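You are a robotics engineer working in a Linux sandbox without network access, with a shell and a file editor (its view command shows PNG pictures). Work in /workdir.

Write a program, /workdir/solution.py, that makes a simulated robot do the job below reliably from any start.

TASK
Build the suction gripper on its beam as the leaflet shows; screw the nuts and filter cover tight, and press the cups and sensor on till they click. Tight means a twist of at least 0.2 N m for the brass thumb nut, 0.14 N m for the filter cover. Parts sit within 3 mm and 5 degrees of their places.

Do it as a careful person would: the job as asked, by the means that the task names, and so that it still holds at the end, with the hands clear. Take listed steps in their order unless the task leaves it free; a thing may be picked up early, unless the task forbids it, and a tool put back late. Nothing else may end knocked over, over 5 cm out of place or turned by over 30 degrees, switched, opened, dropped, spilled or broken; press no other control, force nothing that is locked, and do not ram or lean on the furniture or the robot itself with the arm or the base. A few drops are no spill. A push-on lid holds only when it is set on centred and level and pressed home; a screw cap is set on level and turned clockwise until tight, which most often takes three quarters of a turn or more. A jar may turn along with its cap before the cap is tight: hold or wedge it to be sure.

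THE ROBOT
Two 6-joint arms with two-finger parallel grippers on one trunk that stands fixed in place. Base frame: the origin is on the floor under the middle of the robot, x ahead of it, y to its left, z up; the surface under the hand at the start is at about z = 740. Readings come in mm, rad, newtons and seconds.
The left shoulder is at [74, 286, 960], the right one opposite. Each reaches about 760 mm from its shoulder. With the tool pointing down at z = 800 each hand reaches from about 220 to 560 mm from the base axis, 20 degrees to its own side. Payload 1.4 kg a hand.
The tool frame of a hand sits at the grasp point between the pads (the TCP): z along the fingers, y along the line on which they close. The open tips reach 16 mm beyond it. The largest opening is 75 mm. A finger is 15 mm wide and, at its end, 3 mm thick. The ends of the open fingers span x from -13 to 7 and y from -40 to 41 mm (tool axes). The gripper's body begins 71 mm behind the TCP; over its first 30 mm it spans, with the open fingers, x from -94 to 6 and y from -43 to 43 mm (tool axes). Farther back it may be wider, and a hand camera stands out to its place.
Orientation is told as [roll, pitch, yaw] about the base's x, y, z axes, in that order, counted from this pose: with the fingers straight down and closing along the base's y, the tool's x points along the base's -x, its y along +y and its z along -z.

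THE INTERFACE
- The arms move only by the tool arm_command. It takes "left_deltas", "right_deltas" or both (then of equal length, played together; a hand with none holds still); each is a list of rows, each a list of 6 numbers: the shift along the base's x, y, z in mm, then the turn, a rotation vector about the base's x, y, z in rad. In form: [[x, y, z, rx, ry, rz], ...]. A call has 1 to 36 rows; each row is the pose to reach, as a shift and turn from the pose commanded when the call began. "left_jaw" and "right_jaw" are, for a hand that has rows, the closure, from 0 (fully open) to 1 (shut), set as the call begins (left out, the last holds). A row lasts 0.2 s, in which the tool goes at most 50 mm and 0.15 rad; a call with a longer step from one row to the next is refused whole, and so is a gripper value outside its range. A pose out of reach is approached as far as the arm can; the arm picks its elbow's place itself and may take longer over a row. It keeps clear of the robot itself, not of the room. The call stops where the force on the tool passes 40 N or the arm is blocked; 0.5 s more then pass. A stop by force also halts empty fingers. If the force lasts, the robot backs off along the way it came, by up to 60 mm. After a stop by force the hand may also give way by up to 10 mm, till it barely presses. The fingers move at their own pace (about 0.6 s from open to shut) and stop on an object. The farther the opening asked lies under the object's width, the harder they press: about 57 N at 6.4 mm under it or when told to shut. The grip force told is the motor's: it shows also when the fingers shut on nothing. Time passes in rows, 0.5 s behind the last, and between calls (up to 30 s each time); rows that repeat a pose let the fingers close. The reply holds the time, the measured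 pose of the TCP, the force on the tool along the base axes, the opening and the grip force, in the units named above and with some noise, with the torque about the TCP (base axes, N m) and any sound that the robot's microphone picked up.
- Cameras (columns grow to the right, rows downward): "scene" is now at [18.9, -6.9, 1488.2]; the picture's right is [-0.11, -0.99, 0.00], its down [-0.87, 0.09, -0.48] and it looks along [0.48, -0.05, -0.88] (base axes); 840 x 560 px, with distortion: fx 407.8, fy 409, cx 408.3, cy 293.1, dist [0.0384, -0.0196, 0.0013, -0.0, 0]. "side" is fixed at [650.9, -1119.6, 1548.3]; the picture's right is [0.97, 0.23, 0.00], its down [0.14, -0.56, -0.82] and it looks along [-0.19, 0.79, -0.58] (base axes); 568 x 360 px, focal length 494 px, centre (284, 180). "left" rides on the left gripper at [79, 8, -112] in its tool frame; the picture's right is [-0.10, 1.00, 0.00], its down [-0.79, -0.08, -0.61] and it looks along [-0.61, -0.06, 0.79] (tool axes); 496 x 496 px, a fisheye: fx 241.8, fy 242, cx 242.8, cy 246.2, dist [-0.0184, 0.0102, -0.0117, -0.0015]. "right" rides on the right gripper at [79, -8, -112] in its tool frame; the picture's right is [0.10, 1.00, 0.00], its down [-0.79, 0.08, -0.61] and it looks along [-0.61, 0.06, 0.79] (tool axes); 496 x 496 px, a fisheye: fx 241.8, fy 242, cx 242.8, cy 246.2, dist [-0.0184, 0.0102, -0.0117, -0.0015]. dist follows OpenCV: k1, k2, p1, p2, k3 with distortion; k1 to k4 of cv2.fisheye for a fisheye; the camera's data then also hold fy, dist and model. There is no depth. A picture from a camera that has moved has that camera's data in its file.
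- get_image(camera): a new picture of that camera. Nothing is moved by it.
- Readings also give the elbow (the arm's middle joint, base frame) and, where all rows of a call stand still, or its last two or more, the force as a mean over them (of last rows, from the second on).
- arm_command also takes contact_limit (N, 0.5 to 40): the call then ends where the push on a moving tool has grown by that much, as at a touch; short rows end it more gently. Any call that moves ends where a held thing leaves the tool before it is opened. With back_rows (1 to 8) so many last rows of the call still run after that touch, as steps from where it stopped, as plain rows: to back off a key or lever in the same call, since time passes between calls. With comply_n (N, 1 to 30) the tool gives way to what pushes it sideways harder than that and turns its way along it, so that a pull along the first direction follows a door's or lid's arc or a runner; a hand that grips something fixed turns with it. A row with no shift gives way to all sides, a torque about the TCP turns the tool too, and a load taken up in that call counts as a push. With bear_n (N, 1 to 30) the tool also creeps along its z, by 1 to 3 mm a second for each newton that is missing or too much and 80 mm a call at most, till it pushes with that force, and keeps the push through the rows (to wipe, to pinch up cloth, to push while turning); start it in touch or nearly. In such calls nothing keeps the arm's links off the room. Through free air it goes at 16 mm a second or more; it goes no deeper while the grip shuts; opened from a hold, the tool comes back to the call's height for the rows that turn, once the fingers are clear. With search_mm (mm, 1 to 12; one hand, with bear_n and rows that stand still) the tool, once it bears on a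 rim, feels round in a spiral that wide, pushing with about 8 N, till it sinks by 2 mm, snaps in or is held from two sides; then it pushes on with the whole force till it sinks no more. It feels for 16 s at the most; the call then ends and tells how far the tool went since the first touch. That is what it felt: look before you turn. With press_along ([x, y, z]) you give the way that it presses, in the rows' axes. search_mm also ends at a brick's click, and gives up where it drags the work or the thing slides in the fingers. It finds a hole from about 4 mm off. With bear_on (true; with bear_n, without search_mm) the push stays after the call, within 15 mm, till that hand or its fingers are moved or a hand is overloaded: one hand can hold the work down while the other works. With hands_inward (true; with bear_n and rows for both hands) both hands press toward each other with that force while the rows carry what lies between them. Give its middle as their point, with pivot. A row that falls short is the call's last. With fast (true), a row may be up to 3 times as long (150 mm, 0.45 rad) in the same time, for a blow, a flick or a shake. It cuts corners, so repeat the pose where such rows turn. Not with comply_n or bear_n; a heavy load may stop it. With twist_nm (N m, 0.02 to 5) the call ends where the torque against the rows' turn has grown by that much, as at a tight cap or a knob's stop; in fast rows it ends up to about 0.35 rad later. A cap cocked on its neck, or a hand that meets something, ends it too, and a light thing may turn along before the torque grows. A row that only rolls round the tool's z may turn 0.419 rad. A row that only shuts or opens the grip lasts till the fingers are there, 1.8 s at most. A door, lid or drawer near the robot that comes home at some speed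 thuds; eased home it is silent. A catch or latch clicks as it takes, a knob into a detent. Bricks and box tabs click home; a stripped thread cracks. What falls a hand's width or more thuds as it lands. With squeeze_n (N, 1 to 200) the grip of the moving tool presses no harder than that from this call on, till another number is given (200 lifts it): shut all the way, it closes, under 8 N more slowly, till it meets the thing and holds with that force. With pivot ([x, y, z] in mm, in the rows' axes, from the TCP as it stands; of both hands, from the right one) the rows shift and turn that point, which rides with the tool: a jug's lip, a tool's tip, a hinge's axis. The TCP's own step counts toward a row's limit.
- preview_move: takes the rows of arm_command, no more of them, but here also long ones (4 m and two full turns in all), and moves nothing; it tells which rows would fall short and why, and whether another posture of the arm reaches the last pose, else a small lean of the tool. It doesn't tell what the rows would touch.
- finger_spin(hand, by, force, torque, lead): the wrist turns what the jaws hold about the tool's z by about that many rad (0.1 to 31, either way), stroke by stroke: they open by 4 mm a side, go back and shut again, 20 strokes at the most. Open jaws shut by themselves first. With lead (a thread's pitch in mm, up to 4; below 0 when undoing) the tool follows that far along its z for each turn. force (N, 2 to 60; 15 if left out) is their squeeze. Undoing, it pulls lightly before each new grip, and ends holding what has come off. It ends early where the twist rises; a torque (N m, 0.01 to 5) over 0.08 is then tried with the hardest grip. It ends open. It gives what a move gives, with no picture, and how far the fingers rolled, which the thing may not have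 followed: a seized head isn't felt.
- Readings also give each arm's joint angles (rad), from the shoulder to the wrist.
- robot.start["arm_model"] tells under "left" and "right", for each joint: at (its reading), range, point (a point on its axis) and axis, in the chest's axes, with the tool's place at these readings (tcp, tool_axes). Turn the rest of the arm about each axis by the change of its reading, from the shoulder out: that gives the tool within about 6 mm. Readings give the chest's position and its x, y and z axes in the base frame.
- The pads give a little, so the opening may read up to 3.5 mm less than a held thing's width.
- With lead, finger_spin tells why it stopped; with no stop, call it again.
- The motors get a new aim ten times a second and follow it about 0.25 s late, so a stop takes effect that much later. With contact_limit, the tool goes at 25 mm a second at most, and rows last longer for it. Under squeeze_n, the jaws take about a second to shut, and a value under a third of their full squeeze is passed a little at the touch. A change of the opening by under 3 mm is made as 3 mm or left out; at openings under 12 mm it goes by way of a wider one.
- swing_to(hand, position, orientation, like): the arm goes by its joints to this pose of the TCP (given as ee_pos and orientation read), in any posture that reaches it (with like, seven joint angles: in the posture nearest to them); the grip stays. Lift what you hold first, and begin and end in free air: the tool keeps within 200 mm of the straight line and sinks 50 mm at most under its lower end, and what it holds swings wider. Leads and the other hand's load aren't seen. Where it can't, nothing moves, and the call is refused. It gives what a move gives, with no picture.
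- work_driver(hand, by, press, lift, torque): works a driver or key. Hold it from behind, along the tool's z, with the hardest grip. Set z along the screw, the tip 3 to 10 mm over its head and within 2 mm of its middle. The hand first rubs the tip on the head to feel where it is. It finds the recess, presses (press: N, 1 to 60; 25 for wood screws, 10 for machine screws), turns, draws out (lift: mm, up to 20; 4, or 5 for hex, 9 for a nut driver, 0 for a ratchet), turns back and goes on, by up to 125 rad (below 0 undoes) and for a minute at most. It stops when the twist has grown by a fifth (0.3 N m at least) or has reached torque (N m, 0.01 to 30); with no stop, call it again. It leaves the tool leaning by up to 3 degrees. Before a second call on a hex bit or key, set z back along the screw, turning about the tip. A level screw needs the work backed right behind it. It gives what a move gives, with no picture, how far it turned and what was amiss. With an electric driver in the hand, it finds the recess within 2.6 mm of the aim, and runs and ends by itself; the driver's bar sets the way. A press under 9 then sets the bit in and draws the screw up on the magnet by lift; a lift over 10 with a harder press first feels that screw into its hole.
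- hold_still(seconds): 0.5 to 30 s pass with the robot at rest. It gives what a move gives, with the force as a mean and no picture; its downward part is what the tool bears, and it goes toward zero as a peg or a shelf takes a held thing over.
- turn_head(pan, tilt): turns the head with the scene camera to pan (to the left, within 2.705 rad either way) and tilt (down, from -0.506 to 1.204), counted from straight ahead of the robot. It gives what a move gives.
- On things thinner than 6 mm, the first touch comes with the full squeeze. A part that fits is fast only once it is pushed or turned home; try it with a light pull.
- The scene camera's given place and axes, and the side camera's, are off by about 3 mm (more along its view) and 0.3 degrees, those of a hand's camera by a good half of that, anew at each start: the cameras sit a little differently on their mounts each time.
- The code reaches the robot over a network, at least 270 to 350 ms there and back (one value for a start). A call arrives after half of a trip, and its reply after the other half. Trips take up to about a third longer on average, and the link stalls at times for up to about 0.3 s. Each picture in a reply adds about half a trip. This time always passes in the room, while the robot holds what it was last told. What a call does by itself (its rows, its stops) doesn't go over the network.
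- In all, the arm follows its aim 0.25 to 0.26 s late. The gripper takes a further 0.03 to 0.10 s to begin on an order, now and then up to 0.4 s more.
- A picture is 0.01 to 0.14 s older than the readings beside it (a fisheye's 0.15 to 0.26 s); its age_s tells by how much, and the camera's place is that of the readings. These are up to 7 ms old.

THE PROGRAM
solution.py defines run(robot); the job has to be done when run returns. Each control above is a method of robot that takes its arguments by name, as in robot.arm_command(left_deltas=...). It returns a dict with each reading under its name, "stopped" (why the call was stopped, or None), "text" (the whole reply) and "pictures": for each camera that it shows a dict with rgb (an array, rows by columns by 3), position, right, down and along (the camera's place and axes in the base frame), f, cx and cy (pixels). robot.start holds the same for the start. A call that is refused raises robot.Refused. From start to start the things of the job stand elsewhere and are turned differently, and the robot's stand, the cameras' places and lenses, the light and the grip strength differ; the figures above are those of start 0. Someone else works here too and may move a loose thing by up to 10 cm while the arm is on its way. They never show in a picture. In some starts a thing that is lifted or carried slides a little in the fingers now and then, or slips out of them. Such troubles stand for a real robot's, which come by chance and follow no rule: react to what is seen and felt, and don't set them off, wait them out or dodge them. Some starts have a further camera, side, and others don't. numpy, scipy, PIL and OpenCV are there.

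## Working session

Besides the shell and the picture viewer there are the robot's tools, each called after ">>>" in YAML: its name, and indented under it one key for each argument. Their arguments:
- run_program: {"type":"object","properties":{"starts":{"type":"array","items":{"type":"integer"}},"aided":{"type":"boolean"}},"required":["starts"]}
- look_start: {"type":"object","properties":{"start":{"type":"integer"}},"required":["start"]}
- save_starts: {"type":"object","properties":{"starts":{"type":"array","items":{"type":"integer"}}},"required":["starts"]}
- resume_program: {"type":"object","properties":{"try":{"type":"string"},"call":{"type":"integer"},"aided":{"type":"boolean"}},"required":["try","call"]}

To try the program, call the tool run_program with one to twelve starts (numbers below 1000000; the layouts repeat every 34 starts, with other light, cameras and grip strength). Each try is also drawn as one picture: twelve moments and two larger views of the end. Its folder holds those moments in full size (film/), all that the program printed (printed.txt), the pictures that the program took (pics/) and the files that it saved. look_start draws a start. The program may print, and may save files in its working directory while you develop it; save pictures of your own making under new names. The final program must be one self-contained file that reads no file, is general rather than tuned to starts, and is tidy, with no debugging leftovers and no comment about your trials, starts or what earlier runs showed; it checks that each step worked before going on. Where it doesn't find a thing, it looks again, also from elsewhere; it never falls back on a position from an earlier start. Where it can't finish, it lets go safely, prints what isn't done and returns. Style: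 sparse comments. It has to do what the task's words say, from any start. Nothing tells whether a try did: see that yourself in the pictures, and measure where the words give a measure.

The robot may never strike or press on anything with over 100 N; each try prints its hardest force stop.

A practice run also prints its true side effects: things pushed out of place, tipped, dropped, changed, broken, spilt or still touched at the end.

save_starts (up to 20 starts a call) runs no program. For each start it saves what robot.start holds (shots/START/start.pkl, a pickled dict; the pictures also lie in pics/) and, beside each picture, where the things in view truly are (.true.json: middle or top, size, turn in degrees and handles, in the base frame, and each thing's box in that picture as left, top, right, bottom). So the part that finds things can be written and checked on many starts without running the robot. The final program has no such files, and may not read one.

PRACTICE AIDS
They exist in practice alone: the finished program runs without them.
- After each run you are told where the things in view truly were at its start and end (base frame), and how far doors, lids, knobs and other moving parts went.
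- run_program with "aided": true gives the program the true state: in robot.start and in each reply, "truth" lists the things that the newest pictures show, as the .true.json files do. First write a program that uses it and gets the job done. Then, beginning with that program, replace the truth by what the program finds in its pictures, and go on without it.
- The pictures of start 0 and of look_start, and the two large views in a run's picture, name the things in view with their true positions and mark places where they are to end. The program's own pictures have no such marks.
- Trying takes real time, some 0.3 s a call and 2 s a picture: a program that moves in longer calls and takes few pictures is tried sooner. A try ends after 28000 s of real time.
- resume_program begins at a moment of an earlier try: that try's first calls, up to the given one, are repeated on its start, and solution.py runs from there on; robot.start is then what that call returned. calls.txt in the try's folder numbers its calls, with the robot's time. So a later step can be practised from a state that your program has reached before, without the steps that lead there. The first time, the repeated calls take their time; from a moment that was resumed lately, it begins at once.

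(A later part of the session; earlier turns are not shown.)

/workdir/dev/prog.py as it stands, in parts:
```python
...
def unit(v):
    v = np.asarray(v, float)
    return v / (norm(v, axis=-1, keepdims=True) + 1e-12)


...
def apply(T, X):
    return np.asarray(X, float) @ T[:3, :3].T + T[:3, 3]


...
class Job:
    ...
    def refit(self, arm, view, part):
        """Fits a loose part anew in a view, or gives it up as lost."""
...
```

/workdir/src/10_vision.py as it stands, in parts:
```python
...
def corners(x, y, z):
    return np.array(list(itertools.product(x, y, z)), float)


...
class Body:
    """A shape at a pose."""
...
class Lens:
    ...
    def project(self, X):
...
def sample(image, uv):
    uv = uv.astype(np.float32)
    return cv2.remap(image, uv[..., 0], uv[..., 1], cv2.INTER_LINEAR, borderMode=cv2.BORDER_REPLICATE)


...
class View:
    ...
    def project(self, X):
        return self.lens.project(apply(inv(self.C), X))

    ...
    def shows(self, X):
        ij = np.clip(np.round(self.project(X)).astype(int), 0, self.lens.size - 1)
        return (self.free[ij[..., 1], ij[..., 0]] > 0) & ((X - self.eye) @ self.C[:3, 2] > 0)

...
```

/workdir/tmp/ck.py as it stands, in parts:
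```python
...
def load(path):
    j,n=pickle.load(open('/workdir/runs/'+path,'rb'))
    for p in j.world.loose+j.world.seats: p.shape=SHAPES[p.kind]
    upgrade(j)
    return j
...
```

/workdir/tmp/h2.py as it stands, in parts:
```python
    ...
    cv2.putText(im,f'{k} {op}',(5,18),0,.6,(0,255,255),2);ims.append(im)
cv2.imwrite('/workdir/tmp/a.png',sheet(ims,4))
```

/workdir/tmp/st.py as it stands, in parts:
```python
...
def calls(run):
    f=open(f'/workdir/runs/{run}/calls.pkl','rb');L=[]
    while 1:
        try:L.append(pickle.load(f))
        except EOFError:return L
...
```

```bash
cd /workdir; cat src/00_geom.py; cat dev/hook.py; cat tmp/f2.py; cat tmp/e1.py; cat tmp/p4.py
```

```text
"""Assembles the suction gripper: cross arms, thumb nuts, cups, filter, cover and sensor.

Lengths are in mm, angles in rad, poses are 4x4 matrices in the base frame.
"""
import os

os.environ.setdefault("OMP_NUM_THREADS", "1")
os.environ.setdefault("OPENBLAS_NUM_THREADS", "1")

import copy
import functools
import itertools
from collections import Counter, namedtuple

import cv2
import numpy as np
from scipy.ndimage import gaussian_filter, maximum_filter1d
from scipy.optimize import linear_sum_assignment
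from scipy.spatial.transform import Rotation

TABLE, TABLE_SEEN = 740.0, 741.0    # where things rest, and where the surface is seen
UP = np.array([0.0, 0.0, 1.0])
norm = np.linalg.norm
rad = np.radians


class Trouble(Exception):
    """A step did not work and may be tried again."""


class Moved(Trouble):
    """A thing is not where it was thought to be."""


# ---------------------------------------------------------------- geometry

def unit(v):
    v = np.asarray(v, float)
    return v / (norm(v, axis=-1, keepdims=True) + 1e-12)


def wrap(angle, period=2 * np.pi):
    return (angle + period / 2) % period - period / 2


def rx(a):
    c, s = np.cos(a), np.sin(a)
    return np.array([[1, 0, 0], [0, c, -s], [0, s, c]])


def ry(a):
    c, s = np.cos(a), np.sin(a)
    return np.array([[c, 0, s], [0, 1, 0], [-s, 0, c]])


def rz(a):
    c, s = np.cos(a), np.sin(a)
    return np.array([[c, -s, 0], [s, c, 0], [0, 0, 1]])


def expm(w):
    return cv2.Rodrigues(np.asarray(w, float))[0]


def logm(R):
    return Rotation.from_matrix(R).as_rotvec()


def pose(R=None, p=(0, 0, 0)):
    T = np.eye(4)
    T[:3, 3] = p
    if R is not None:
        T[:3, :3] = R
    return T


def inv(T):
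    return pose(T[:3, :3].T, -T[:3, :3].T @ T[:3, 3])


def apply(T, X):
    return np.asarray(X, float) @ T[:3, :3].T + T[:3, 3]


def shifted(T, d):
    T = T.copy()
    T[..., :3, 3] += d
    return T


def raised(T, dz):
    return shifted(T, UP * dz)


def twist(x, centre):
    """Shift by x[:3] and turn by x[3:] about the centre."""
    R = expm(x[3:6])
    return pose(R, centre + x[:3] - R @ centre)


def turned(T, angle, centre):
    return twist(np.r_[0, 0, 0, 0, 0, angle], centre) @ T


def gap(A, B):
    """The shift and turn that take pose A to pose B."""
    return np.r_[B[:3, 3] - A[:3, 3], logm(B[:3, :3] @ A[:3, :3].T)]


def yaw_of(T):
    return np.arctan2(-T[0, 1], T[1, 1])


def tilt_of(T):
    return np.arccos(np.clip(T[2, 2], -1, 1))


# ---------------------------------------------------------------- kinematics

SIDE = {"left": -1.0, "right": 1.0}
DOWN = np.diag([-1.0, 1.0, -1.0])
UPPER, FORE, BEND = 264.0, np.hypot(245, 60), np.arctan2(60, 245)
WRIST = np.array([-44, 0, -166.3])  # tool axes
Q_MIN = np.array([-2.583, -1.536, BEND + 0.06, -1.536, 0.035, -2.059])
Q_MAX = np.array([3.019, 2.059, 3.054, 1.536, 3.107, 2.059])


def shoulder(hand):
    return np.array([60, -300 * SIDE[hand], 960.0])


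def bearing(v):
    return np.arctan2(v[1], v[0])


def tool_pose(p, heading, lean, roll=0.0):
    """Fingers leaning forward from straight down toward the heading; they close level unless rolled."""
    return pose(rz(heading) @ ry(-lean) @ DOWN @ rz(roll), p)


def chain(hand, q):
    """Joint axes, a point on each, and the tool's pose."""
    s = SIDE[hand]
    R1 = rz(s * q[0])
    R2 = R1 @ ry(q[1])
    R3 = R2 @ ry(q[2] - np.pi / 2)
    R4 = R3 @ ry(q[3] - np.pi / 2)
    R5 = R4 @ rx(-s * (q[4] - np.pi / 2))
    R6 = R5 @ rz(-s * q[5])
    points = np.cumsum([shoulder(hand), 20 * R1[:, 0], UPPER * R2[:, 2], R3 @ [245, 0, 60], -74 * R4[:, 2], 0 * UP], 0)
    axes = np.array([s * UP, R1[:, 1], R1[:, 1], R1[:, 1], -s * R4[:, 0], -s * R5[:, 2]])
    return axes, points, pose(R6 @ DOWN, points[5] - R6 @ DOWN @ WRIST)


def forward(hand, q):
    return chain(hand, q)[2]


def inverse(hand, T):
    """Joint angles for tool poses; the elbow is straight where a pose is too far."""
    s, R = SIDE[hand], T[..., :3, :3] @ DOWN
    x, y, z = np.moveaxis(T[..., :3, 3] + T[..., :3, :3] @ WRIST - shoulder(hand), -1, 0)
    swing = np.arctan2(y, x)
    cos, sin = np.cos(swing)[..., None], np.sin(swing)[..., None]
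    ahead, aside = cos * R[..., 0, :] + sin * R[..., 1, :], cos * R[..., 1, :] - sin * R[..., 0, :]
    pitch = np.arctan2(ahead[..., 2], R[..., 2, 2])
    u, v = np.hypot(x, y) - 20 + 74 * np.sin(pitch), z + 74 * np.cos(pitch)
    d = np.hypot(u, v)
    q2 = np.arctan2(u, v) - np.arccos(np.clip((UPPER**2 + d * d - FORE**2) / (2 * UPPER * d), -1, 1))
    q3 = np.pi + BEND - np.arccos(np.clip((UPPER**2 + FORE**2 - d * d) / (2 * UPPER * FORE), -1, 1))
    q5 = np.pi / 2 + s * np.arcsin(np.clip(aside[..., 2], -1, 1))
    return np.stack([s * swing, q2, q3, pitch - q2 - q3 + np.pi, q5, -s * np.arctan2(aside[..., 0], aside[..., 1])], -1)


def jacobian(hand, q, point=None):
    axes, points, T = chain(hand, q)
    return np.vstack([np.cross(axes, (T[:3, 3] if point is None else point) - points).T, axes.T])


def gravity(hand, q):
    """Rough torque of the arm's weight on each joint, N m."""
    axes, p, T = chain(hand, q)
    links = [(1, 1.4, (p[1] + p[2]) / 2), (2, 1.0, (p[2] + p[3]) / 2), (3, 0.45, (p[3] + p[4]) / 2),
             (5, 0.9, apply(T, [-35, 0, -100]))]
    torque = np.zeros(6)
    for last, mass, centre in links:
        lever = centre - p[:last + 1]
        torque[:last + 1] += 9.81e-3 * mass * (axes[:last + 1, 1] * lever[:, 0] - axes[:last + 1, 0] * lever[:, 1])
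    return torque

# ======== development hook
import pickle,sys,time
np.set_printoptions(precision=2,suppress=True,linewidth=200)
LOG=open('log.txt','a',buffering=1) if os.path.basename(os.getcwd())[:3].isdigit() else sys.stdout
class Tap:
    def __init__(s,robot,n=0):
        s.r=robot;s.start=robot.start;s.Refused=robot.Refused;s.n=n;s.t=0;s.truth=robot.start.get('truth');s.f=open('calls.pkl','wb')
        pickle.dump(('start',{},dict(robot.start)),s.f)
    def __getattr__(s,name):
        if name.startswith('__'): raise AttributeError(name)
        def call(**kw):
            r=getattr(s.r,name)(**kw);s.n+=1;s.t=r.get('t',s.t);s.truth=r.get('truth',s.truth)
            pickle.dump((name,kw,dict(r)),s.f);s.f.flush()
            extra=[f'{k}={v}' for k,v in r.items() if v is not None and not k.startswith(('left_','right_','chest','head')) and 'joints allow' not in k and k not in('t','text','pictures','truth','stops so far')]
            if extra and name!='get_image': note('   !',*extra)
            return r
        return call
    def __reduce__(s): return (int,())
TAP=[None]
def note(*a):
    t=TAP[0];print(f'{t.n:4d} {t.t:6.1f}' if t else '',*[np.round(x,2) if isinstance(x,(float,np.ndarray)) else x for x in a],file=LOG)
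def overlay(view,bodies,others=(),k=2):
    im=cv2.resize((255*np.clip(view.image[:,:,::-1]/255.,0,1)**.9).astype(np.uint8),None,fx=k,fy=k,interpolation=cv2.INTER_CUBIC)
    for b in bodies:
        P,G,g,w=view.outline([b],[o for o in list(bodies)+list(others) if o is not b])
        if not len(P): continue
        uv,n=view.lens.across(inv(view.C),P,G);d,q=match(view.image,uv,n,g,2.5)
        for u,a,c in zip(uv,d,q): cv2.circle(im,tuple(np.round(k*(u+.5)-.5).astype(int)),1 if k>2 else 0,(0,255,0) if c>0 and abs(a)<.7 else (0,255,255) if c>0 else (0,0,255),-1)
    return im[::-1,::-1].copy() if view.lens.fisheye else im
def snap(tag,view,bodies=(),others=()):
    os.makedirs('v',exist_ok=True);im=view.image;view.image=np.clip(im,0,400).astype(np.float16)
    pickle.dump((view,[b.T for b in bodies],[b.shape for b in bodies],[Body(b.shape,b.T) for b in others]),open(f'v/{TAP[0].n:04d}_{tag.replace(" ","_")}.pkl','wb'));view.image=im
def deg(x): return np.r_[x[:3],np.degrees(x[3:])]
def guarded(robot):
    import traceback
    try: run(robot)
    except Exception as e:
        traceback.print_exc(file=LOG);print('EXC',repr(e)[:200])
NAMES={'blue cross arm':'cross arm','white filter element':'filter','brass thumb nut':'nut','red suction cup':'cup'}
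RESUME=None
def tap(robot):
    TAP[0]=Tap(robot);return TAP[0]
def restored(job):
    if not RESUME: return job
    j,n=pickle.load(open('/workdir/runs/'+RESUME,'rb'));j.robot=job.robot;job.robot.n=n;j.begin=lambda:None
    for a in j.arms: a.robot=job.robot
    for p in j.world.loose+j.world.seats: p.shape=SHAPES[p.kind]
    upgrade_job(j)
    return j
def checkpoint(job,shaken):
    if shaken: return
    job.__dict__.pop('begin',None);os.makedirs('ck',exist_ok=True)
    pickle.dump((job,TAP[0].n),open(f'ck/{TAP[0].n}.pkl','wb'));note('checkpoint','cpu',round(time.process_time()))
def true_of(b):
    T=[t for t in TAP[0].truth or [] if norm(np.array(t['centre'][:2])-b.centre[:2])<15 and NAMES.get(t['name'])==b.kind]
    return [(t['centre'],t['tilt'],t['yaw'],t['foot_top_z']) for t in T]
def describe(m):
    if isinstance(m,Drag): return f"{m.cost:5.1f} {m.part.kind:9s} at {m.part.centre[:2].round()} tilt {np.degrees(tilt_of(m.part.T)):.0f} {m.arm.name} DRAG {(m.point-m.part.centre).round()} {np.degrees([m.heading,m.lean,m.roll]).round()} by {m.shift[:2].round()}"
    return f"{m.cost:5.1f} {m.part.kind:9s} at {m.part.centre[:2].round()} tilt {np.degrees(tilt_of(m.part.T)):.0f} {m.hold.arm.name} h{m.hold.handle.point,m.hold.handle.axis,m.hold.handle.lift} o{m.hold.opening:.0f} pick({np.degrees(wrap(m.heading)):.0f},{np.degrees(m.lean):.0f}) -> {'SEAT '+str(m.seat.p[:2].round()) if m.seat else m.spot} ({np.degrees(wrap(m.end_heading)):.0f},{np.degrees(m.end_lean):.0f})"
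def upgrade_job(j):
    j.__dict__.setdefault('attempt',None);j.world.__dict__.setdefault('blobs',[])
    for a in j.arms: a.__dict__.setdefault('failures',[])
    for p in j.world.loose+j.world.seats: p.__dict__.setdefault('inspected',False);p.__dict__.setdefault('score',1.0)
def my_start():
    b=os.path.basename(os.getcwd());return int(b.split('start')[1].split('_')[0]) if 'start' in b else int(os.environ.get('START',0))
from ck import *
import glob
for run,xy in (('042_start2',(658,-39)),('042_start2',(758,214)),('042_start23',(782,276)),('042_start16',(779,-171)),('042_start16',(780,-120))):
    f=min(glob.glob(f'/workdir/runs/{run}/ck/*.pkl'),key=lambda f:int(f.split('/')[-1][:-4]))
    j=load(f[len('/workdir/runs/'):]);w=j.world;p=min(w.loose,key=lambda p:norm(p.centre[:2]-xy));P=Planner(w,j.arms);rel=Relief(w,[p])
    print(run,p.kind,p.centre.round(),[ (a.name,round(norm((p.centre-a.base-shoulder(a.name))[:2]))) for a in j.arms],'effort',round(P.effort(p,rel),1))
    for h in ((10,14) if p.kind=='nut' else (15,20)):
      for back in (0,4):
        row=[]
        for roll in (0,15,-15,30,-30,45,-45):
            best=(np.inf,)
            for a in j.arms:
                pt=np.r_[p.centre[:2],740+h]-back*unit((p.centre-shoulder(a.name))*[1,1,0])
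                c=rate(a,rel,pt,HEADINGS,(HANDLES[p.kind][0].width+9,20),np.array([2,0,13.5]),roll=rad(roll));i,k=lowest_index(c)
                if c[i,k]<best[0]: best=(c[i,k],a.name[0],round(np.degrees(HEADINGS[i])),round(np.degrees(LEANS[k])))
            row.append(f'{roll}: {best[0]:.1f} {best[1:]}' if best[0]<99 else f'{roll}: -')
        print('  ',h,back,' | '.join(row))
import re
def sub(path, old, new, n=1):
    s=open(path).read()
    assert s.count(old)>=1, (path, old)
    assert n==0 or s.count(old)==n, (path, old, s.count(old))
    open(path,'w').write(s.replace(old,new))
def between(path, a, b, new):
    s=open(path).read();i=s.index(a);j=s.index(b,i)
    open(path,'w').write(s[:i]+new+s[j:])
A,W,P,J,M,V,G=('/workdir/src/'+f for f in('30_arm.py','40_world.py','50_plan.py','60_job.py','20_models.py','10_vision.py','00_geom.py'))
from ck import *
import glob
def simulate(w,arms,show):
    n=0;t0=time.time()
    for kind in NEEDED:
        while any(not s.filled for s in w.seats if s.kind==kind):
            t=time.time();P=Planner(w,arms);m=P.next_move(kind);n+=1
            if m.part is None or n>60: print('STUCK',kind,[p.centre.round() for p in w.loose if p.kind==kind]);return
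            extra='';line=describe(m)
            if isinstance(m,Drag):
                m.part.T=shifted(m.part.T,m.shift);m.arm.failures.append((m.point,m.heading,m.lean))
            elif m.seat:
                m.seat.filled=True;w.loose.remove(m.part)
                try:
                    if kind in('nut','cover'): a,l,h0,h1=Planner(w,arms).sweep(m.seat,HANDLES[kind][0].width+13);extra=f'sweep {a.name} {np.degrees([l,h0,h1]).round()}'
                    if kind in('cup','sensor'): a,h,l=Planner(w,arms).stance(m.seat.p+UP*22,m.seat);extra=f'press {a.name} {np.degrees([h,l]).round()}'
                except Trouble as e: extra='TROUBLE '+str(e)
            else:
                D=grasp_pose(np.r_[m.spot,750],m.end_heading,m.end_lean)@inv(grasp_pose(m.hold.point,m.heading,m.lean));T=D@m.part.T
                R=T[:3,:3]
                if R[2,2]>.9: R=rz(yaw_of(T))
                else: ax=np.cross(R[:,2],UP);R=expm(-unit(ax)*np.arcsin(R[2,2]))@R
                new=w.resting(m.part.kind,R,apply(T,m.part.shape.centre)[:2]);w.loose[w.loose.index(m.part)]=new
            if m.cost>show or 'TROUBLE' in extra or isinstance(m,Drag): print(line,extra,f'{time.time()-t:.1f}s')
    print('moves',n,'time',round(time.time()-t0))
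if __name__=='__main__':
  for run in sys.argv[2:]:
    f=min(glob.glob(f'/workdir/runs/{run}/ck/*.pkl'),key=lambda f:int(f.split('/')[-1][:-4]))
    j=load(f[len('/workdir/runs/'):]);w=j.world;print('=====',run,w.beam.p[:2].round(),{k:w.missing(k) for k in NEEDED if w.missing(k)})
    simulate(w,j.arms,float(sys.argv[1]))
```

```bash
cd /workdir; cat > tmp/c1.py <<'EOF'
import pickle,sys,numpy as np
np.set_printoptions(precision=2,suppress=True,linewidth=220)
run,a,b,h=sys.argv[1],int(sys.argv[2]),int(sys.argv[3]),sys.argv[4]
f=open(f'/workdir/runs/{run}/calls.pkl','rb');n=0
while True:
    try: name,kw,r=pickle.load(f)
    except EOFError: break
    if a<=n<=b and name!='get_image':
        rows=kw.get(h+'_deltas',[])
        print(n,round(r['t'],1),len(rows),np.array(rows[-1]) if rows else '', {k:v for k,v in kw.items() if 'delta' not in k},'pos',np.array(r[h+'_ee_pos']),'F',np.array(r.get(h+'_mean force',r[h+'_contact_force'])),'q',np.delete(r[h+'_joint angles'],2).round(3).tolist(),r['stopped'])
    n+=1
    if n>b: break
EOF
python3 tmp/c1.py 042_start28 210 226 right; echo; python3 tmp/c1.py 042_start23 229 252 left; echo; python3 tmp/c1.py 042_start19 360 371 left
```

```text
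210 446.9 21 [ 254.81  140.92 -132.88    0.3    -0.44    1.42] {'right_jaw': 0.5733333333333333} pos [ 535.3 -187.   845.6] F [2.9 0.1 0.2] q [0.106, 0.787, 1.299, 0.838, 0.962, -1.206] None
211 449.2 7 [  0.9   -1.87 -32.77  -0.    -0.    -0.01] {} pos [ 534.4 -187.5  814. ] F [-2.8 -0.3  0.3] q [0.106, 0.822, 1.374, 0.724, 0.962, -1.206] None
213 452.2 7 [ -1.83  -0.62 -33.96  -0.01   0.01  -0.  ] {} pos [ 533.  -188.   799.9] F [-2.9 -1.8  7.6] q [0.106, 0.841, 1.396, 0.681, 0.967, -1.187] None
215 457.1 9 [  1.22  -0.58 -13.49  -0.    -0.     0.  ] {} pos [ 533.  -187.4  797.7] F [-5.4 -3.4 12.4] q [0.103, 0.848, 1.396, 0.675, 0.949, -1.19] None
216 458.4 2 [ 0.89  3.93 33.8   0.03 -0.01 -0.01] {} pos [ 532.9 -187.2  801.4] F [ 2.  -2.2  4.7] q [0.101, 0.841, 1.395, 0.682, 0.946, -1.187] None
217 460.9 8 [-0.69 -0.26 33.17 -0.    0.   -0.  ] {} pos [ 534.4 -187.2  829.5] F [-1.3 -0.2 -0.7] q [0.101, 0.798, 1.353, 0.763, 0.948, -1.189] None
218 463.2 6 [ 1.16  0.12 23.24  0.   -0.    0.  ] {} pos [ 537.6 -187.1  855.8] F [-2.6 -0.1 -0.9] q [0.101, 0.763, 1.309, 0.826, 0.948, -1.189] None
219 465.2 6 [-2.33 -6.23 -2.45 -0.04  0.01  0.13] {'right_jaw': 0.5733333333333333} pos [ 534.  -193.1  851.6] F [-1.4  1.4 -0.1] q [0.099, 0.838, 1.175, 1.009, 0.965, -1.361] None
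220 467.5 7 [  0.41   1.11 -42.95   0.01  -0.     0.  ] {} pos [ 532.8 -191.2  809.5] F [-4.7  0.4 -0.3] q [0.099, 0.883, 1.267, 0.869, 0.951, -1.368] None
222 470.4 7 [ -2.01   4.93 -31.94  -0.     0.01   0.01] {} pos [ 530.5 -186.2  783. ] F [-2.8 -1.   0.6] q [0.11, 0.929, 1.295, 0.801, 0.953, -1.354] None
224 473.4 7 [  2.02  -4.48 -13.37   0.    -0.    -0.  ] {} pos [ 531.5 -190.5  763.1] F [-2.6 -1.1  0. ] q [0.103, 0.972, 1.295, 0.77, 0.955, -1.37] None
225 474.9 3 [-0.67  1.82 -0.62 -0.    0.    0.01] {'fast': True} pos [ 532.3 -189.6  763.4] F [-1.8 -0.2 -0.3] q [0.103, 0.972, 1.295, 0.766, 0.949, -1.37] None
226 476.4 3 [ 0.79  1.05  0.45  0.01 -0.    0.  ] {'fast': True} pos [ 532.  -188.8  764.2] F [-1.3  0.6 -1.3] q [0.101, 0.972, 1.295, 0.766, 0.942, -1.361] None

229 592.4 10 [  0.96   2.37 -12.54  -0.     0.    -0.  ] {} pos [661.6 118.5 807.7] F [-5.   2.3 -1.9] q [0.319, 1.274, 0.572, 0.674, 1.702, 0.129] None
231 596.1 11 [  0.51   3.03 -32.71   0.01   0.     0.01] {} pos [663.2 122.  775.1] F [-4.5  1.5 -0.2] q [0.314, 1.318, 0.614, 0.593, 1.703, 0.117] None
233 599.6 10 [ -1.6   -6.94 -12.26  -0.01   0.    -0.01] {} pos [660.5 114.2 762.5] F [ 1.  -0.5 -0.3] q [0.325, 1.337, 0.625, 0.567, 1.702, 0.131] None
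234 601.2 3 [ 0.84 -1.16  1.28 -0.   -0.01 -0.  ] {'fast': True} pos [656.9 115.2 757.5] F [ 0.3 -0.3  0.2] q [0.328, 1.33, 0.654, 0.555, 1.707, 0.133] None
235 602.7 3 [-5.16  2.19 -8.06  0.01  0.02  0.  ] {'fast': True} pos [657.4 117.6 757.6] F [ 5.5 -2.2  1.9] q [0.325, 1.325, 0.667, 0.546, 1.712, 0.126] None
236 604.1 3 [-1.84  2.21 -3.41  0.01  0.01 -0.  ] {'fast': True} pos [657.6 118.  757.5] F [ 0.4 -0.2  0.3] q [0.326, 1.323, 0.67, 0.543, 1.717, 0.126] None
237 605.5 3 [-0.38  0.87 -0.66  0.    0.    0.  ] {'fast': True} pos [657.3 117.9 757.7] F [ 5.7 -2.4  2.7] q [0.328, 1.318, 0.679, 0.538, 1.723, 0.126] None
238 607.0 3 [-1.72  1.36 -2.3   0.01  0.01  0.  ] {'fast': True} pos [657.3 118.3 757.6] F [ 4.4 -1.5  1.5] q [0.326, 1.316, 0.686, 0.532, 1.723, 0.127] None
239 608.4 3 [-1.41  0.69 -2.05  0.    0.01  0.  ] {'fast': True} pos [657.3 118.7 757.5] F [ 5.8 -1.7  2.9] q [0.326, 1.312, 0.693, 0.527, 1.723, 0.129] None
240 609.7 2 [-1.46  0.4  -1.82  0.    0.    0.  ] {} pos [657.2 118.5 757.4] F [ 2.9 -1.6  3. ] q [0.326, 1.312, 0.693, 0.527, 1.723, 0.129] None
241 612.2 8 [-0.1   0.32 29.81 -0.    0.   -0.  ] {} pos [650.6 121.5 778.7] F [-5.7  1.9 -0.8] q [0.325, 1.274, 0.672, 0.618, 1.723, 0.129] None
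242 615.8 6 [-6.45  2.15 13.63  0.01  0.03  0.  ] {} pos [644.5 123.2 793.1] F [-2.5  1.1  0.3] q [0.326, 1.251, 0.651, 0.686, 1.723, 0.129] None
243 618.7 10 [10.12 -1.24  3.42 -0.03 -0.01 -0.13] {'left_jaw': 0.44666666666666666} pos [650.5 124.  788.5] F [-1.7  0.3 -0.6] q [0.302, 1.292, 0.588, 0.7, 1.62, 0.003] None
245 621.5 7 [  0.22  -3.71 -30.03  -0.01  -0.01  -0.  ] {} pos [650.3 121.9 758.1] F [-1.   0.6  0. ] q [0.305, 1.323, 0.648, 0.606, 1.621, 0.007] None
247 624.2 6 [  1.13   0.37 -11.16   0.    -0.    -0.  ] {} pos [653.8 121.5 757. ] F [ 4.5 -1.9  4.1] q [0.305, 1.321, 0.665, 0.572, 1.62, 0.007] None
248 625.6 3 [-6.6   3.61 -3.8   0.01  0.03  0.  ] {'fast': True} pos [658.7 119.8 756.9] F [ 8.  -2.9  2.3] q [0.304, 1.312, 0.695, 0.52, 1.614, 0.007] None
249 627.1 3 [ 4.   -2.16 -2.9  -0.01 -0.02 -0.  ] {'fast': True} pos [657.3 121.9 757.2] F [-3.3  1.4  0. ] q [0.305, 1.293, 0.731, 0.501, 1.632, 0.007] None
250 628.5 3 [ 0.43  2.87  2.62  0.01 -0.01  0.01] {'fast': True} pos [656.1 119.6 756.9] F [ 3.9 -0.8  2.5] q [0.305, 1.292, 0.738, 0.496, 1.62, 0.007] None
251 630.1 3 [-1.3  -1.69 -1.89 -0.01  0.   -0.01] {'fast': True} pos [656.  119.1 756.6] F [ 3.3 -0.7  4.2] q [0.305, 1.29, 0.744, 0.492, 1.616, 0.007] None
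252 631.5 3 [-1.54 -0.22 -1.76 -0.    0.01 -0.  ] {'fast': True} pos [656.  119.3 756.6] F [ 4.  -1.4  2.9] q [0.305, 1.29, 0.744, 0.492, 1.614, 0.007] None

360 783.7 8 [  0.27   0.2  -50.79   0.     0.    -0.  ] {} pos [ 411.2 -142.3  799. ] F [-0.3 -0.4 -0.2] q [0.937, 0.846, 1.515, 0.028, 1.73, 0.124] None
362 786.6 7 [  4.13  -0.44 -28.6   -0.    -0.01   0.01] {} pos [ 413.  -146.5  776.7] F [-2.   0.6  1.1] q [0.937, 0.904, 1.513, -0.04, 1.728, 0.12] None
364 789.5 7 [  2.64   1.41 -13.3    0.     0.01   0.02] {} pos [ 415.8 -152.7  772.2] F [-4.   0.9  2.2] q [0.939, 0.929, 1.499, -0.072, 1.726, 0.141] None
365 791.0 3 [ -2.21 -11.35  14.34  -0.04  -0.01  -0.01] {'fast': True} pos [ 415.2 -153.4  772.6] F [-1.1  0.3  1.3] q [0.941, 0.929, 1.499, -0.072, 1.726, 0.134] None
366 792.5 3 [-0.7  -0.48  0.    0.   -0.   -0.01] {'fast': True} pos [ 415.1 -153.3  772.6] F [-1.  -0.7  1.4] q [0.941, 0.927, 1.499, -0.07, 1.726, 0.129] None
367 794.0 3 [ 0.13  0.18  0.84  0.   -0.   -0.  ] {'fast': True} pos [ 415.7 -153.5  772.4] F [-1.1 -0.8  0.5] q [0.941, 0.929, 1.497, -0.07, 1.726, 0.127] None
368 795.4 3 [-0.08  0.25 -0.97  0.   -0.   -0.  ] {'fast': True} pos [ 415.6 -153.6  772.3] F [-0.7  0.6  1.1] q [0.941, 0.93, 1.497, -0.072, 1.726, 0.124] None
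369 796.9 3 [ 0.22 -0.08 -0.28  0.   -0.   -0.  ] {'fast': True} pos [ 415.2 -153.9  772.6] F [ 0.7 -1.3  0.6] q [0.942, 0.93, 1.496, -0.072, 1.726, 0.126] None
370 798.4 3 [-0.43 -0.43  0.07 -0.    0.   -0.  ] {'fast': True} pos [ 415.7 -153.8  772.6] F [0.2 0.  0.4] q [0.941, 0.93, 1.496, -0.072, 1.726, 0.126] None
371 799.6 2 [ 0.46  0.36  0.   -0.   -0.    0.  ] {} pos [ 415.4 -154.4  772.9] F [-0.5 -0.4 -0.4] q [0.942, 0.93, 1.496, -0.072, 1.726, 0.126] None
```

```bash
cd /workdir; cat tmp/ck.py; cat > tmp/s2.py <<'EOF'
from ck import *
import glob
rows=[]
for f in sorted(glob.glob('/workdir/runs/042_start*/v/*refit.pkl')+glob.glob('/workdir/runs/042_start*/v/*held.pkl')):
    view,Ts,shapes,others=pickle.load(open(f,'rb'))
    if len(shapes[0].solids)!=5 or shapes[0].solids[0].paint!='yellow': continue
    view.image=view.image.astype(np.float32);part=Body(shapes[0],Ts[0])
    zs=np.arange(-3,33,0.25);strips=[]
    for face,pts in (('b+',[(9,y) for y in np.arange(-14,14.1,1)]),('b-',[(-9,y) for y in np.arange(-14,14.1,1)]),('n+',[(x,16.9) for x in np.arange(-7,7.1,1)]),('n-',[(x,-16.9) for x in np.arange(-7,7.1,1)])):
        X=apply(part.T,np.array([[(x,y,z) for z in zs] for x,y in pts]))
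        n=part.T[:3,:3]@unit([pts[len(pts)//2][0],pts[len(pts)//2][1],0]);c=X.mean((0,1));cos=n@unit(view.eye-c)
        if cos<0.15: continue
        img=sample(view.image,view.project(X))*view.shows(X)[...,None]
        strips.append(img)
    if not strips: continue
    im=np.zeros((48,len(zs),3));s=np.vstack(strips)[:48];im[:len(s)]=s
    im=cv2.resize(np.clip(im[:,:,::-1],0,255).astype(np.uint8),(150,96),interpolation=cv2.INTER_NEAREST)
    cv2.putText(im,f.split('start')[1].replace('/v/',' ')[:-4],(0,94),0,0.38,(255,255,255),1)
    rows.append(im)
print(len(rows))
while len(rows)%10: rows.append(0*rows[0])
cv2.imwrite('/workdir/tmp/a.png',np.vstack([np.hstack(rows[i:i+10]) for i in range(0,len(rows),10)]))
EOF
cd tmp; python3 s2.py
```

```text
import sys,pickle;sys.path.insert(0,'/workdir/dev');import prog;from prog import *
sys.modules['prog']=prog
def load(path):
    j,n=pickle.load(open('/workdir/runs/'+path,'rb'))
    for p in j.world.loose+j.world.seats: p.shape=SHAPES[p.kind]
    upgrade(j)
    return j
def upgrade(j):
    if hasattr(prog,'upgrade_job'): prog.upgrade_job(j)
def showholds(P,p,rel=None):
    for h in P.holds(p,rel or Relief(P.world,p)):
        i,k=lowest_index(h.costs);print('   ',h.arm.name,h.handle.point,h.handle.axis,h.handle.lift,h.opening,round(np.degrees(wrap(h.headings[i]))),round(np.degrees(LEANS[k])),h.costs[i,k].round(1))
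161
```

View /workdir/tmp/a.png

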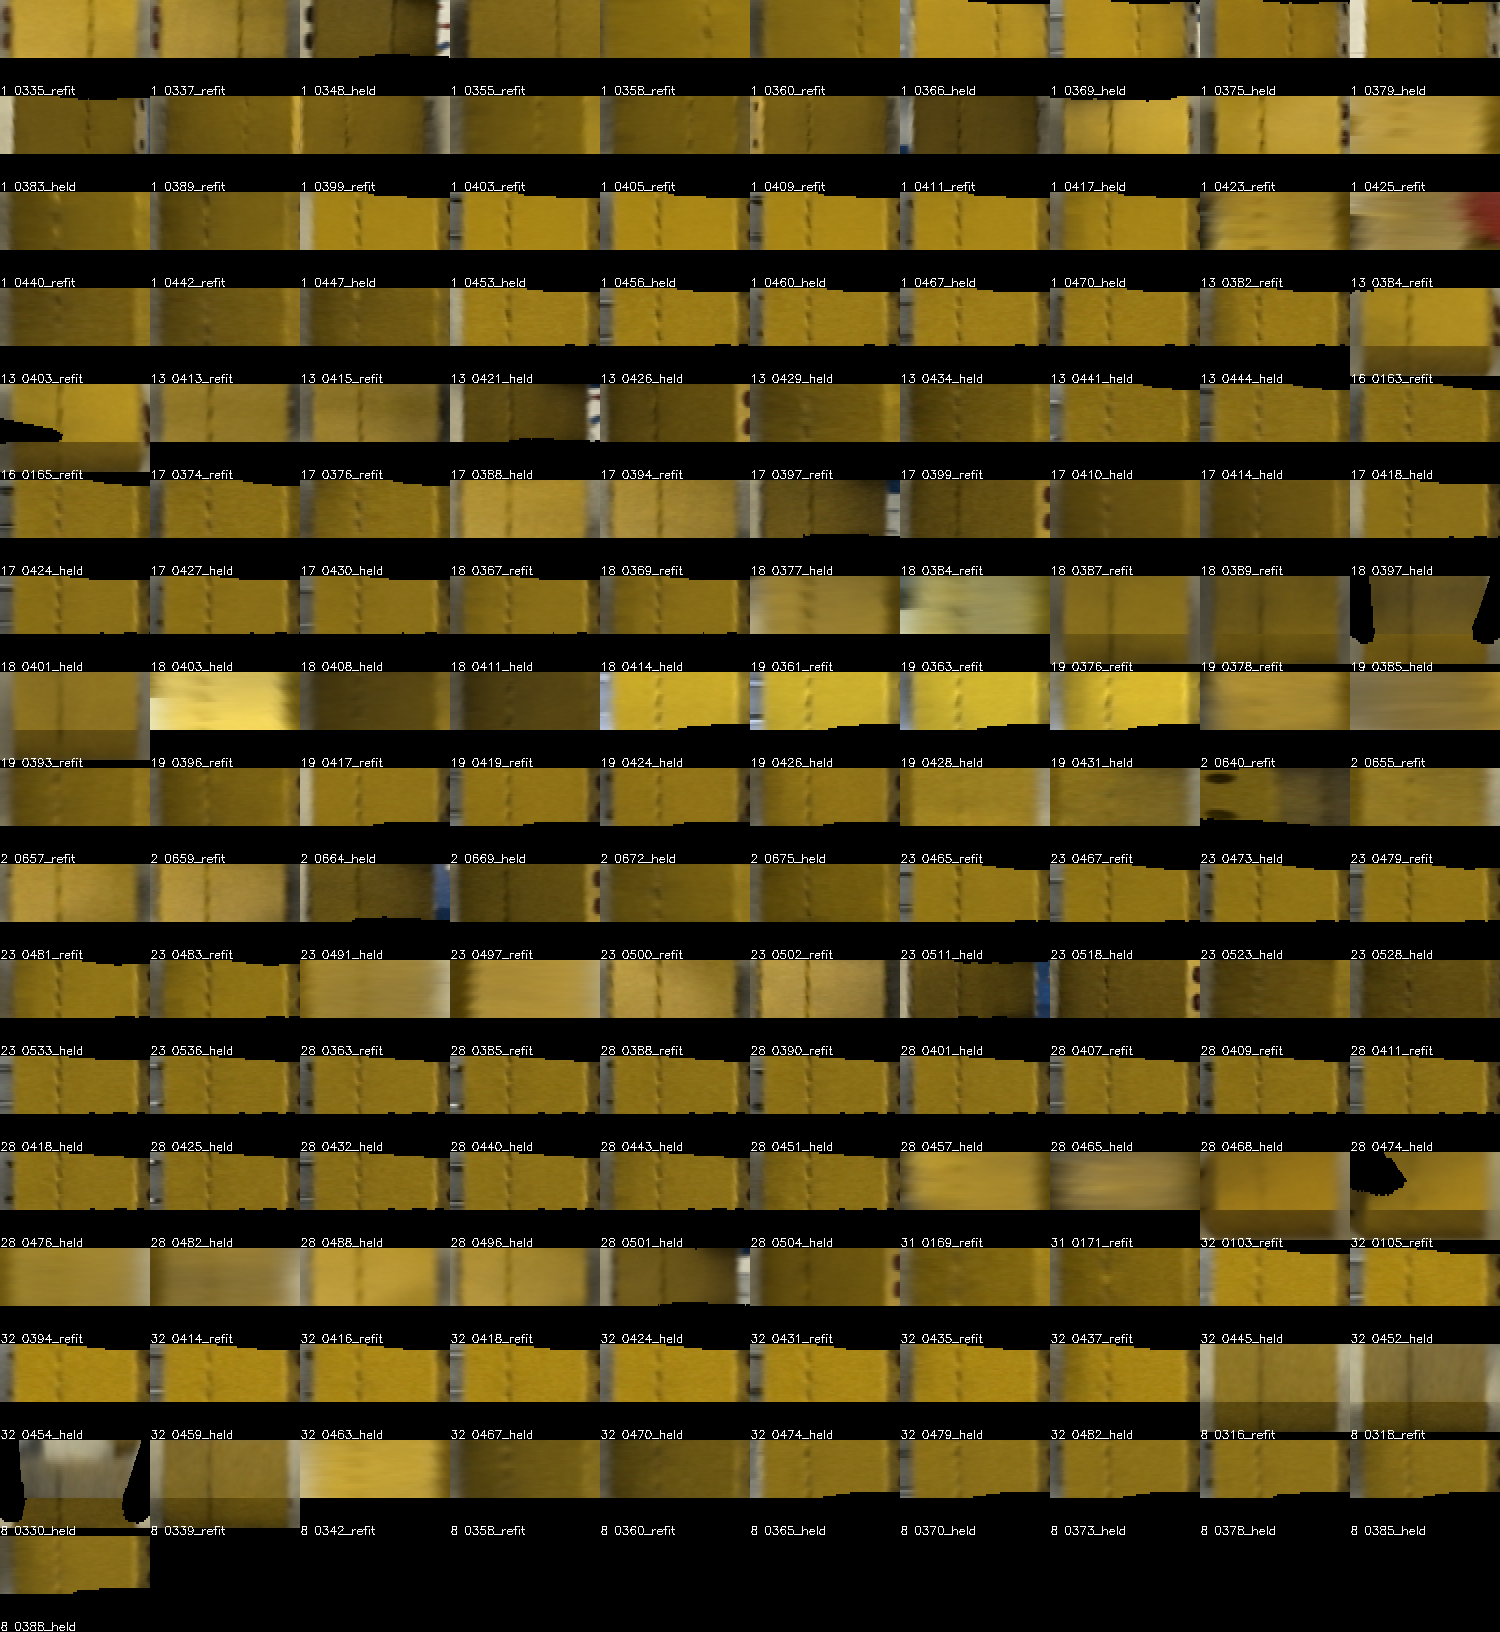

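```bash
cd /workdir; cat > tmp/s3.py <<'EOF'
from ck import *
import glob
def seam(view, part):
    eye = apply(inv(part.T), view.eye)
    zs = np.arange(6.4, 23.5, 0.5)
    X = apply(part.T, corners([9 * np.sign(eye[0])], np.arange(-13, 13.1), zs)).reshape(27, -1, 3)
    X = X[view.shows(X).all(1)]
    if len(X)<10: return 0,0,0,0
    cos=abs(unit(eye-[9*np.sign(eye[0]),0,15])[0])
    shade = np.log(sample(view.image, view.project(X))[..., :2].sum(-1) + 1).mean(0)
    dips = np.minimum(shade[:-8], shade[8:]) - shade[4:-4]
    dips2 = (shade[:-8]+ shade[8:])/2 - shade[4:-4]
    n=len(dips)//2
    return cos,dips2[:n-2].max(),dips2[n+3:].max(),zs[4:-4][dips2.argmax()]
out=[]
for f in sorted(glob.glob('/workdir/runs/042_start*/v/*refit.pkl')+glob.glob('/workdir/runs/042_start*/v/*held.pkl')):
    view,Ts,shapes,others=pickle.load(open(f,'rb'))
    if len(shapes[0].solids)!=5 or shapes[0].solids[0].paint!='yellow': continue
    view.image=view.image.astype(np.float32);part=Body(shapes[0],Ts[0])
    c,a,b,z=seam(view,part)
    out.append(f"{f.split('start')[1].replace('/v/',' ')[:-4][:-3]:10s} c{c:.2f} {100*a:4.1f} {100*b:4.1f} {z:4.1f} {'FLIP' if b>a else '    '}")
n=(len(out)+3)//4;out+=['']*4
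for i in range(n): print(' | '.join(out[i+k*n] for k in range(4)))
EOF
cd tmp; python3 s3.py
```

```text
1 0335_re  c0.99  0.3 17.9 18.4 FLIP | 16 0165_re c0.69 19.1  0.3 10.9      | 2 0657_re  c0.74  1.5  0.5 11.4      | 28 0496_h  c0.84 14.2  1.0 11.4     
1 0337_re  c0.98  0.9 26.7 18.4 FLIP | 17 0374_re c1.00 16.0  0.0 10.9      | 2 0659_re  c0.83  4.5  0.4 11.4      | 28 0501_h  c0.83 12.6  1.1 10.9     
1 0348_h   c0.99  0.4 21.4 19.4 FLIP | 17 0376_re c0.99 16.7  0.8 11.4      | 2 0664_h   c0.87 12.0  0.6 10.9      | 28 0504_h  c0.83 13.0  1.0 10.9     
1 0355_re  c0.93  0.3  0.4 14.9 FLIP | 17 0388_h  c0.99 14.3  0.9 11.4      | 2 0669_h   c0.87 11.6  0.8 10.9      | 31 0169_re c0.33  0.8  0.1 10.4     
1 0358_re  c0.65  0.4  0.6 18.9 FLIP | 17 0394_re c0.93 15.0  0.9 10.4      | 2 0672_h   c0.88 11.0  0.3 11.4      | 31 0171_re c0.16  0.1 -0.1 12.4     
1 0360_re  c0.76  0.6  1.3 20.4 FLIP | 17 0397_re c0.59  1.4  0.5 11.9      | 2 0675_h   c0.88 10.2  0.3 11.4      | 31 0178_h  c0.07  0.2  0.3 19.9 FLIP
1 0366_h   c0.91  0.5 16.0 20.4 FLIP | 17 0399_re c0.70  4.4  0.4 10.9      | 23 0465_re c0.70  3.0  0.6 10.9      | 31 0184_re c0.08  0.2  0.3 21.4 FLIP
1 0369_h   c1.00  0.0 10.7 18.4 FLIP | 17 0410_h  c0.71  7.8  0.8 10.9      | 23 0467_re c0.56  1.0  1.1 16.9 FLIP | 32 0103_re c0.68  4.3 -0.0 11.4     
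1 0375_h   c0.99  1.1 10.8 18.9 FLIP | 17 0414_h  c0.71  8.5  0.2 10.9      | 23 0473_h  c0.51  1.3  7.4 16.4 FLIP | 32 0105_re c0.00  0.0  0.0  0.0     
1 0379_h   c0.99  0.0 10.7 18.9 FLIP | 17 0418_h  c0.71  9.4  0.8 10.9      | 23 0479_re c0.63  3.4  1.4 11.4      | 32 0394_re c0.34  0.5  0.1 11.9     
1 0383_h   c1.00  1.0 14.7 17.9 FLIP | 17 0424_h  c0.71  9.6  0.1 10.9      | 23 0481_re c0.99 16.0  0.5 10.9      | 32 0396_re c0.13  0.2  0.0 12.9     
1 0389_re  c0.91  0.5  3.3 20.4 FLIP | 17 0427_h  c0.71  9.4  0.9 10.9      | 23 0483_re c0.98 18.7  0.2 10.4      | 32 0407_h  c0.08 -0.1  0.1 17.4 FLIP
1 0399_re  c0.94  3.9  1.0  8.4      | 17 0430_h  c0.71  8.0  0.6 10.9      | 23 0491_h  c0.98 16.5  0.9 10.9      | 32 0414_re c0.34  1.4  0.2 11.4     
1 0403_re  c0.68  0.5  2.5 19.4 FLIP | 18 0367_re c0.99 14.8  0.6 10.9      | 23 0497_re c0.92 19.3  0.7 10.4      | 32 0416_re c0.99 12.2  0.2 10.9     
1 0405_re  c0.78  0.1  3.2 18.9 FLIP | 18 0369_re c0.99 20.5  1.0 10.9      | 23 0500_re c0.67  2.8  0.0 10.9      | 32 0418_re c0.98 13.4  0.1 10.9     
1 0409_re  c0.95 11.9  0.5 10.9      | 18 0377_h  c0.98 18.4  0.6 11.4      | 23 0502_re c0.78  9.1  1.0 10.9      | 32 0424_h  c0.99 15.1 -0.3 11.9     
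1 0411_re  c0.99 18.8  1.9 10.9      | 18 0384_re c0.92 18.6  1.0 10.9      | 23 0511_h  c0.81 21.2  0.2 10.9      | 32 0431_re c0.92  9.9  0.3 10.4     
1 0417_h   c1.00 31.0  0.5 11.4      | 18 0387_re c0.65  3.4  0.5 11.9      | 23 0518_h  c0.82 19.0  0.1 10.9      | 32 0435_re c0.67  2.3  0.4 11.4     
1 0423_re  c0.98 21.2  0.1 11.9      | 18 0389_re c0.74  4.3  0.6 11.9      | 23 0523_h  c0.82 19.1  0.2 10.9      | 32 0437_re c0.77  3.9  0.6 10.9     
1 0425_re  c0.25  1.5  0.1  8.4      | 18 0397_h  c0.81 15.0  0.3 10.9      | 23 0528_h  c0.82 19.5  0.3 10.9      | 32 0445_h  c0.84 11.3  0.7 10.9     
1 0427_re  c0.04 -0.2  0.0 20.9 FLIP | 18 0401_h  c0.81 15.1  0.3 10.9      | 23 0533_h  c0.82 17.9  0.8 10.9      | 32 0452_h  c0.85 11.9  1.0 10.9     
1 0432_h   c0.04 -0.0 -0.1  8.9      | 18 0403_h  c0.82 15.0  0.1 10.9      | 23 0536_h  c0.82 18.1  0.7 10.9      | 32 0454_h  c0.85  9.8  0.8 10.9     
1 0438_re  c0.12 -0.0  0.2 21.4 FLIP | 18 0408_h  c0.82 13.8  0.2 10.9      | 28 0363_re c0.28  2.0  0.1 11.4      | 32 0459_h  c0.85 10.2  0.9 10.9     
1 0440_re  c0.68  4.0  0.2 12.4      | 18 0411_h  c0.82 12.1  0.1 10.9      | 28 0365_re c0.09  0.1  0.3 20.4 FLIP | 32 0463_h  c0.85 11.4  0.4 10.9     
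1 0442_re  c0.76  6.4  0.7 10.4      | 18 0414_h  c0.82 11.7  0.3 10.9      | 28 0376_h  c0.03 -0.1 -0.0 19.4 FLIP | 32 0467_h  c0.85 11.9  0.8 10.9     
1 0447_h   c0.82 18.6  0.3 10.9      | 19 0361_re c0.42  8.5  0.2 10.4      | 28 0385_re c0.29  0.3  0.1  8.4      | 32 0470_h  c0.85 12.2  0.1 10.9     
1 0453_h   c0.83 19.7  0.1 10.9      | 19 0363_re c0.30  3.6  0.3 10.9      | 28 0388_re c0.98 23.0 -0.1 10.9      | 32 0474_h  c0.85 11.7  0.3 10.9     
1 0456_h   c0.83 18.9  0.3 10.9      | 19 0376_re c0.73 15.6  0.3 11.4      | 28 0390_re c0.98 27.2  1.0 10.4      | 32 0479_h  c0.85 12.4  0.4 10.9     
1 0460_h   c0.83 19.5  0.1 10.9      | 19 0378_re c0.62 14.2  0.3 11.4      | 28 0401_h  c0.98 17.2  2.3 11.4      | 32 0482_h  c0.85  9.9  0.7 10.9     
1 0467_h   c0.83 18.8  0.3 10.9      | 19 0385_h  c0.55 14.9  1.1 10.9      | 28 0407_re c0.94 13.4  0.9 10.4      | 8 0316_re  c0.44 15.3  1.1 11.4     
1 0470_h   c0.83 15.7  0.4 10.9      | 19 0393_re c0.71 11.6  0.4 10.9      | 28 0409_re c0.65  4.0  2.0  8.4      | 8 0318_re  c0.30 19.4  0.6 10.9     
13 0382_re c0.33  2.1  0.7 10.9      | 19 0396_re c0.28  2.4  0.1  9.4      | 28 0411_re c0.77  5.5  0.9 10.9      | 8 0330_h   c0.23  7.9 -0.6 10.9     
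13 0384_re c0.18  0.5  0.1  9.9      | 19 0398_re c0.10 -0.1 -0.6 11.4      | 28 0418_h  c0.83 15.8  0.3 10.9      | 8 0339_re  c0.43 13.8  1.0 10.9     
13 0394_h  c0.08  0.6  0.7 21.4 FLIP | 19 0409_h  c0.00  0.0  0.0 14.4 FLIP | 28 0425_h  c0.83 12.3  0.3 11.4      | 8 0342_re  c0.30  1.4  0.1 10.4     
13 0400_re c0.01  0.0  0.1 21.4 FLIP | 19 0415_re c0.07  0.0  0.0  8.4      | 28 0432_h  c0.83 11.9  0.5 11.4      | 8 0344_re  c0.10 -0.3 -0.3 14.9     
13 0403_re c0.67  1.4  0.4 10.9      | 19 0417_re c0.61  3.1  0.5 10.4      | 28 0440_h  c0.83 13.2  0.1 11.4      | 8 0350_h   c0.01  0.1  0.1 11.9     
13 0413_re c0.67  1.7  1.0 10.9      | 19 0419_re c0.70  3.6  0.1 10.9      | 28 0443_h  c0.83 13.6  0.5 11.4      | 8 0356_re  c0.14  0.1  0.1 15.4 FLIP
13 0415_re c0.75  5.9  0.9 11.9      | 19 0424_h  c0.75 10.2  0.4 10.9      | 28 0451_h  c0.83 14.8  1.2 11.4      | 8 0358_re  c0.68  1.7 -0.0 11.4     
13 0421_h  c0.81 15.2  0.5 10.9      | 19 0426_h  c0.75 10.5  0.5 10.9      | 28 0457_h  c0.83 14.3  0.4 10.9      | 8 0360_re  c0.77  3.1  0.3 10.9     
13 0426_h  c0.82 16.1  0.9 10.9      | 19 0428_h  c0.75 10.3  0.6 10.9      | 28 0465_h  c0.83 12.7  0.8 11.4      | 8 0365_h   c0.82  8.0  0.3 10.9     
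13 0429_h  c0.82 13.8  0.4 10.9      | 19 0431_h  c0.75 10.0  0.3 10.9      | 28 0468_h  c0.83 13.0  0.2 10.9      | 8 0370_h   c0.83  7.1  0.4 10.9     
13 0434_h  c0.82 14.3  0.4 10.9      | 2 0640_re  c0.29  0.6  0.2  9.9      | 28 0474_h  c0.83 13.2  0.5 11.4      | 8 0373_h   c0.83  7.3  0.3 11.4     
13 0441_h  c0.82 15.0  0.3 10.9      | 2 0642_re  c0.08 -0.3 -0.4  8.4      | 28 0476_h  c0.84 14.4  0.2 11.4      | 8 0378_h   c0.83  7.8  0.4 11.4     
13 0444_h  c0.82 13.8  0.4 10.9      | 2 0648_h   c0.00  0.0  0.0 14.4      | 28 0482_h  c0.84 13.3  0.4 11.4      | 8 0385_h   c0.83  4.9  0.7 11.4     
16 0163_re c0.78 15.7  0.3 10.9      | 2 0655_re  c0.15  0.1  0.0 10.9      | 28 0488_h  c0.84 13.3  0.8 11.4      | 8 0388_h   c0.83  3.4  0.6 11.4     
```

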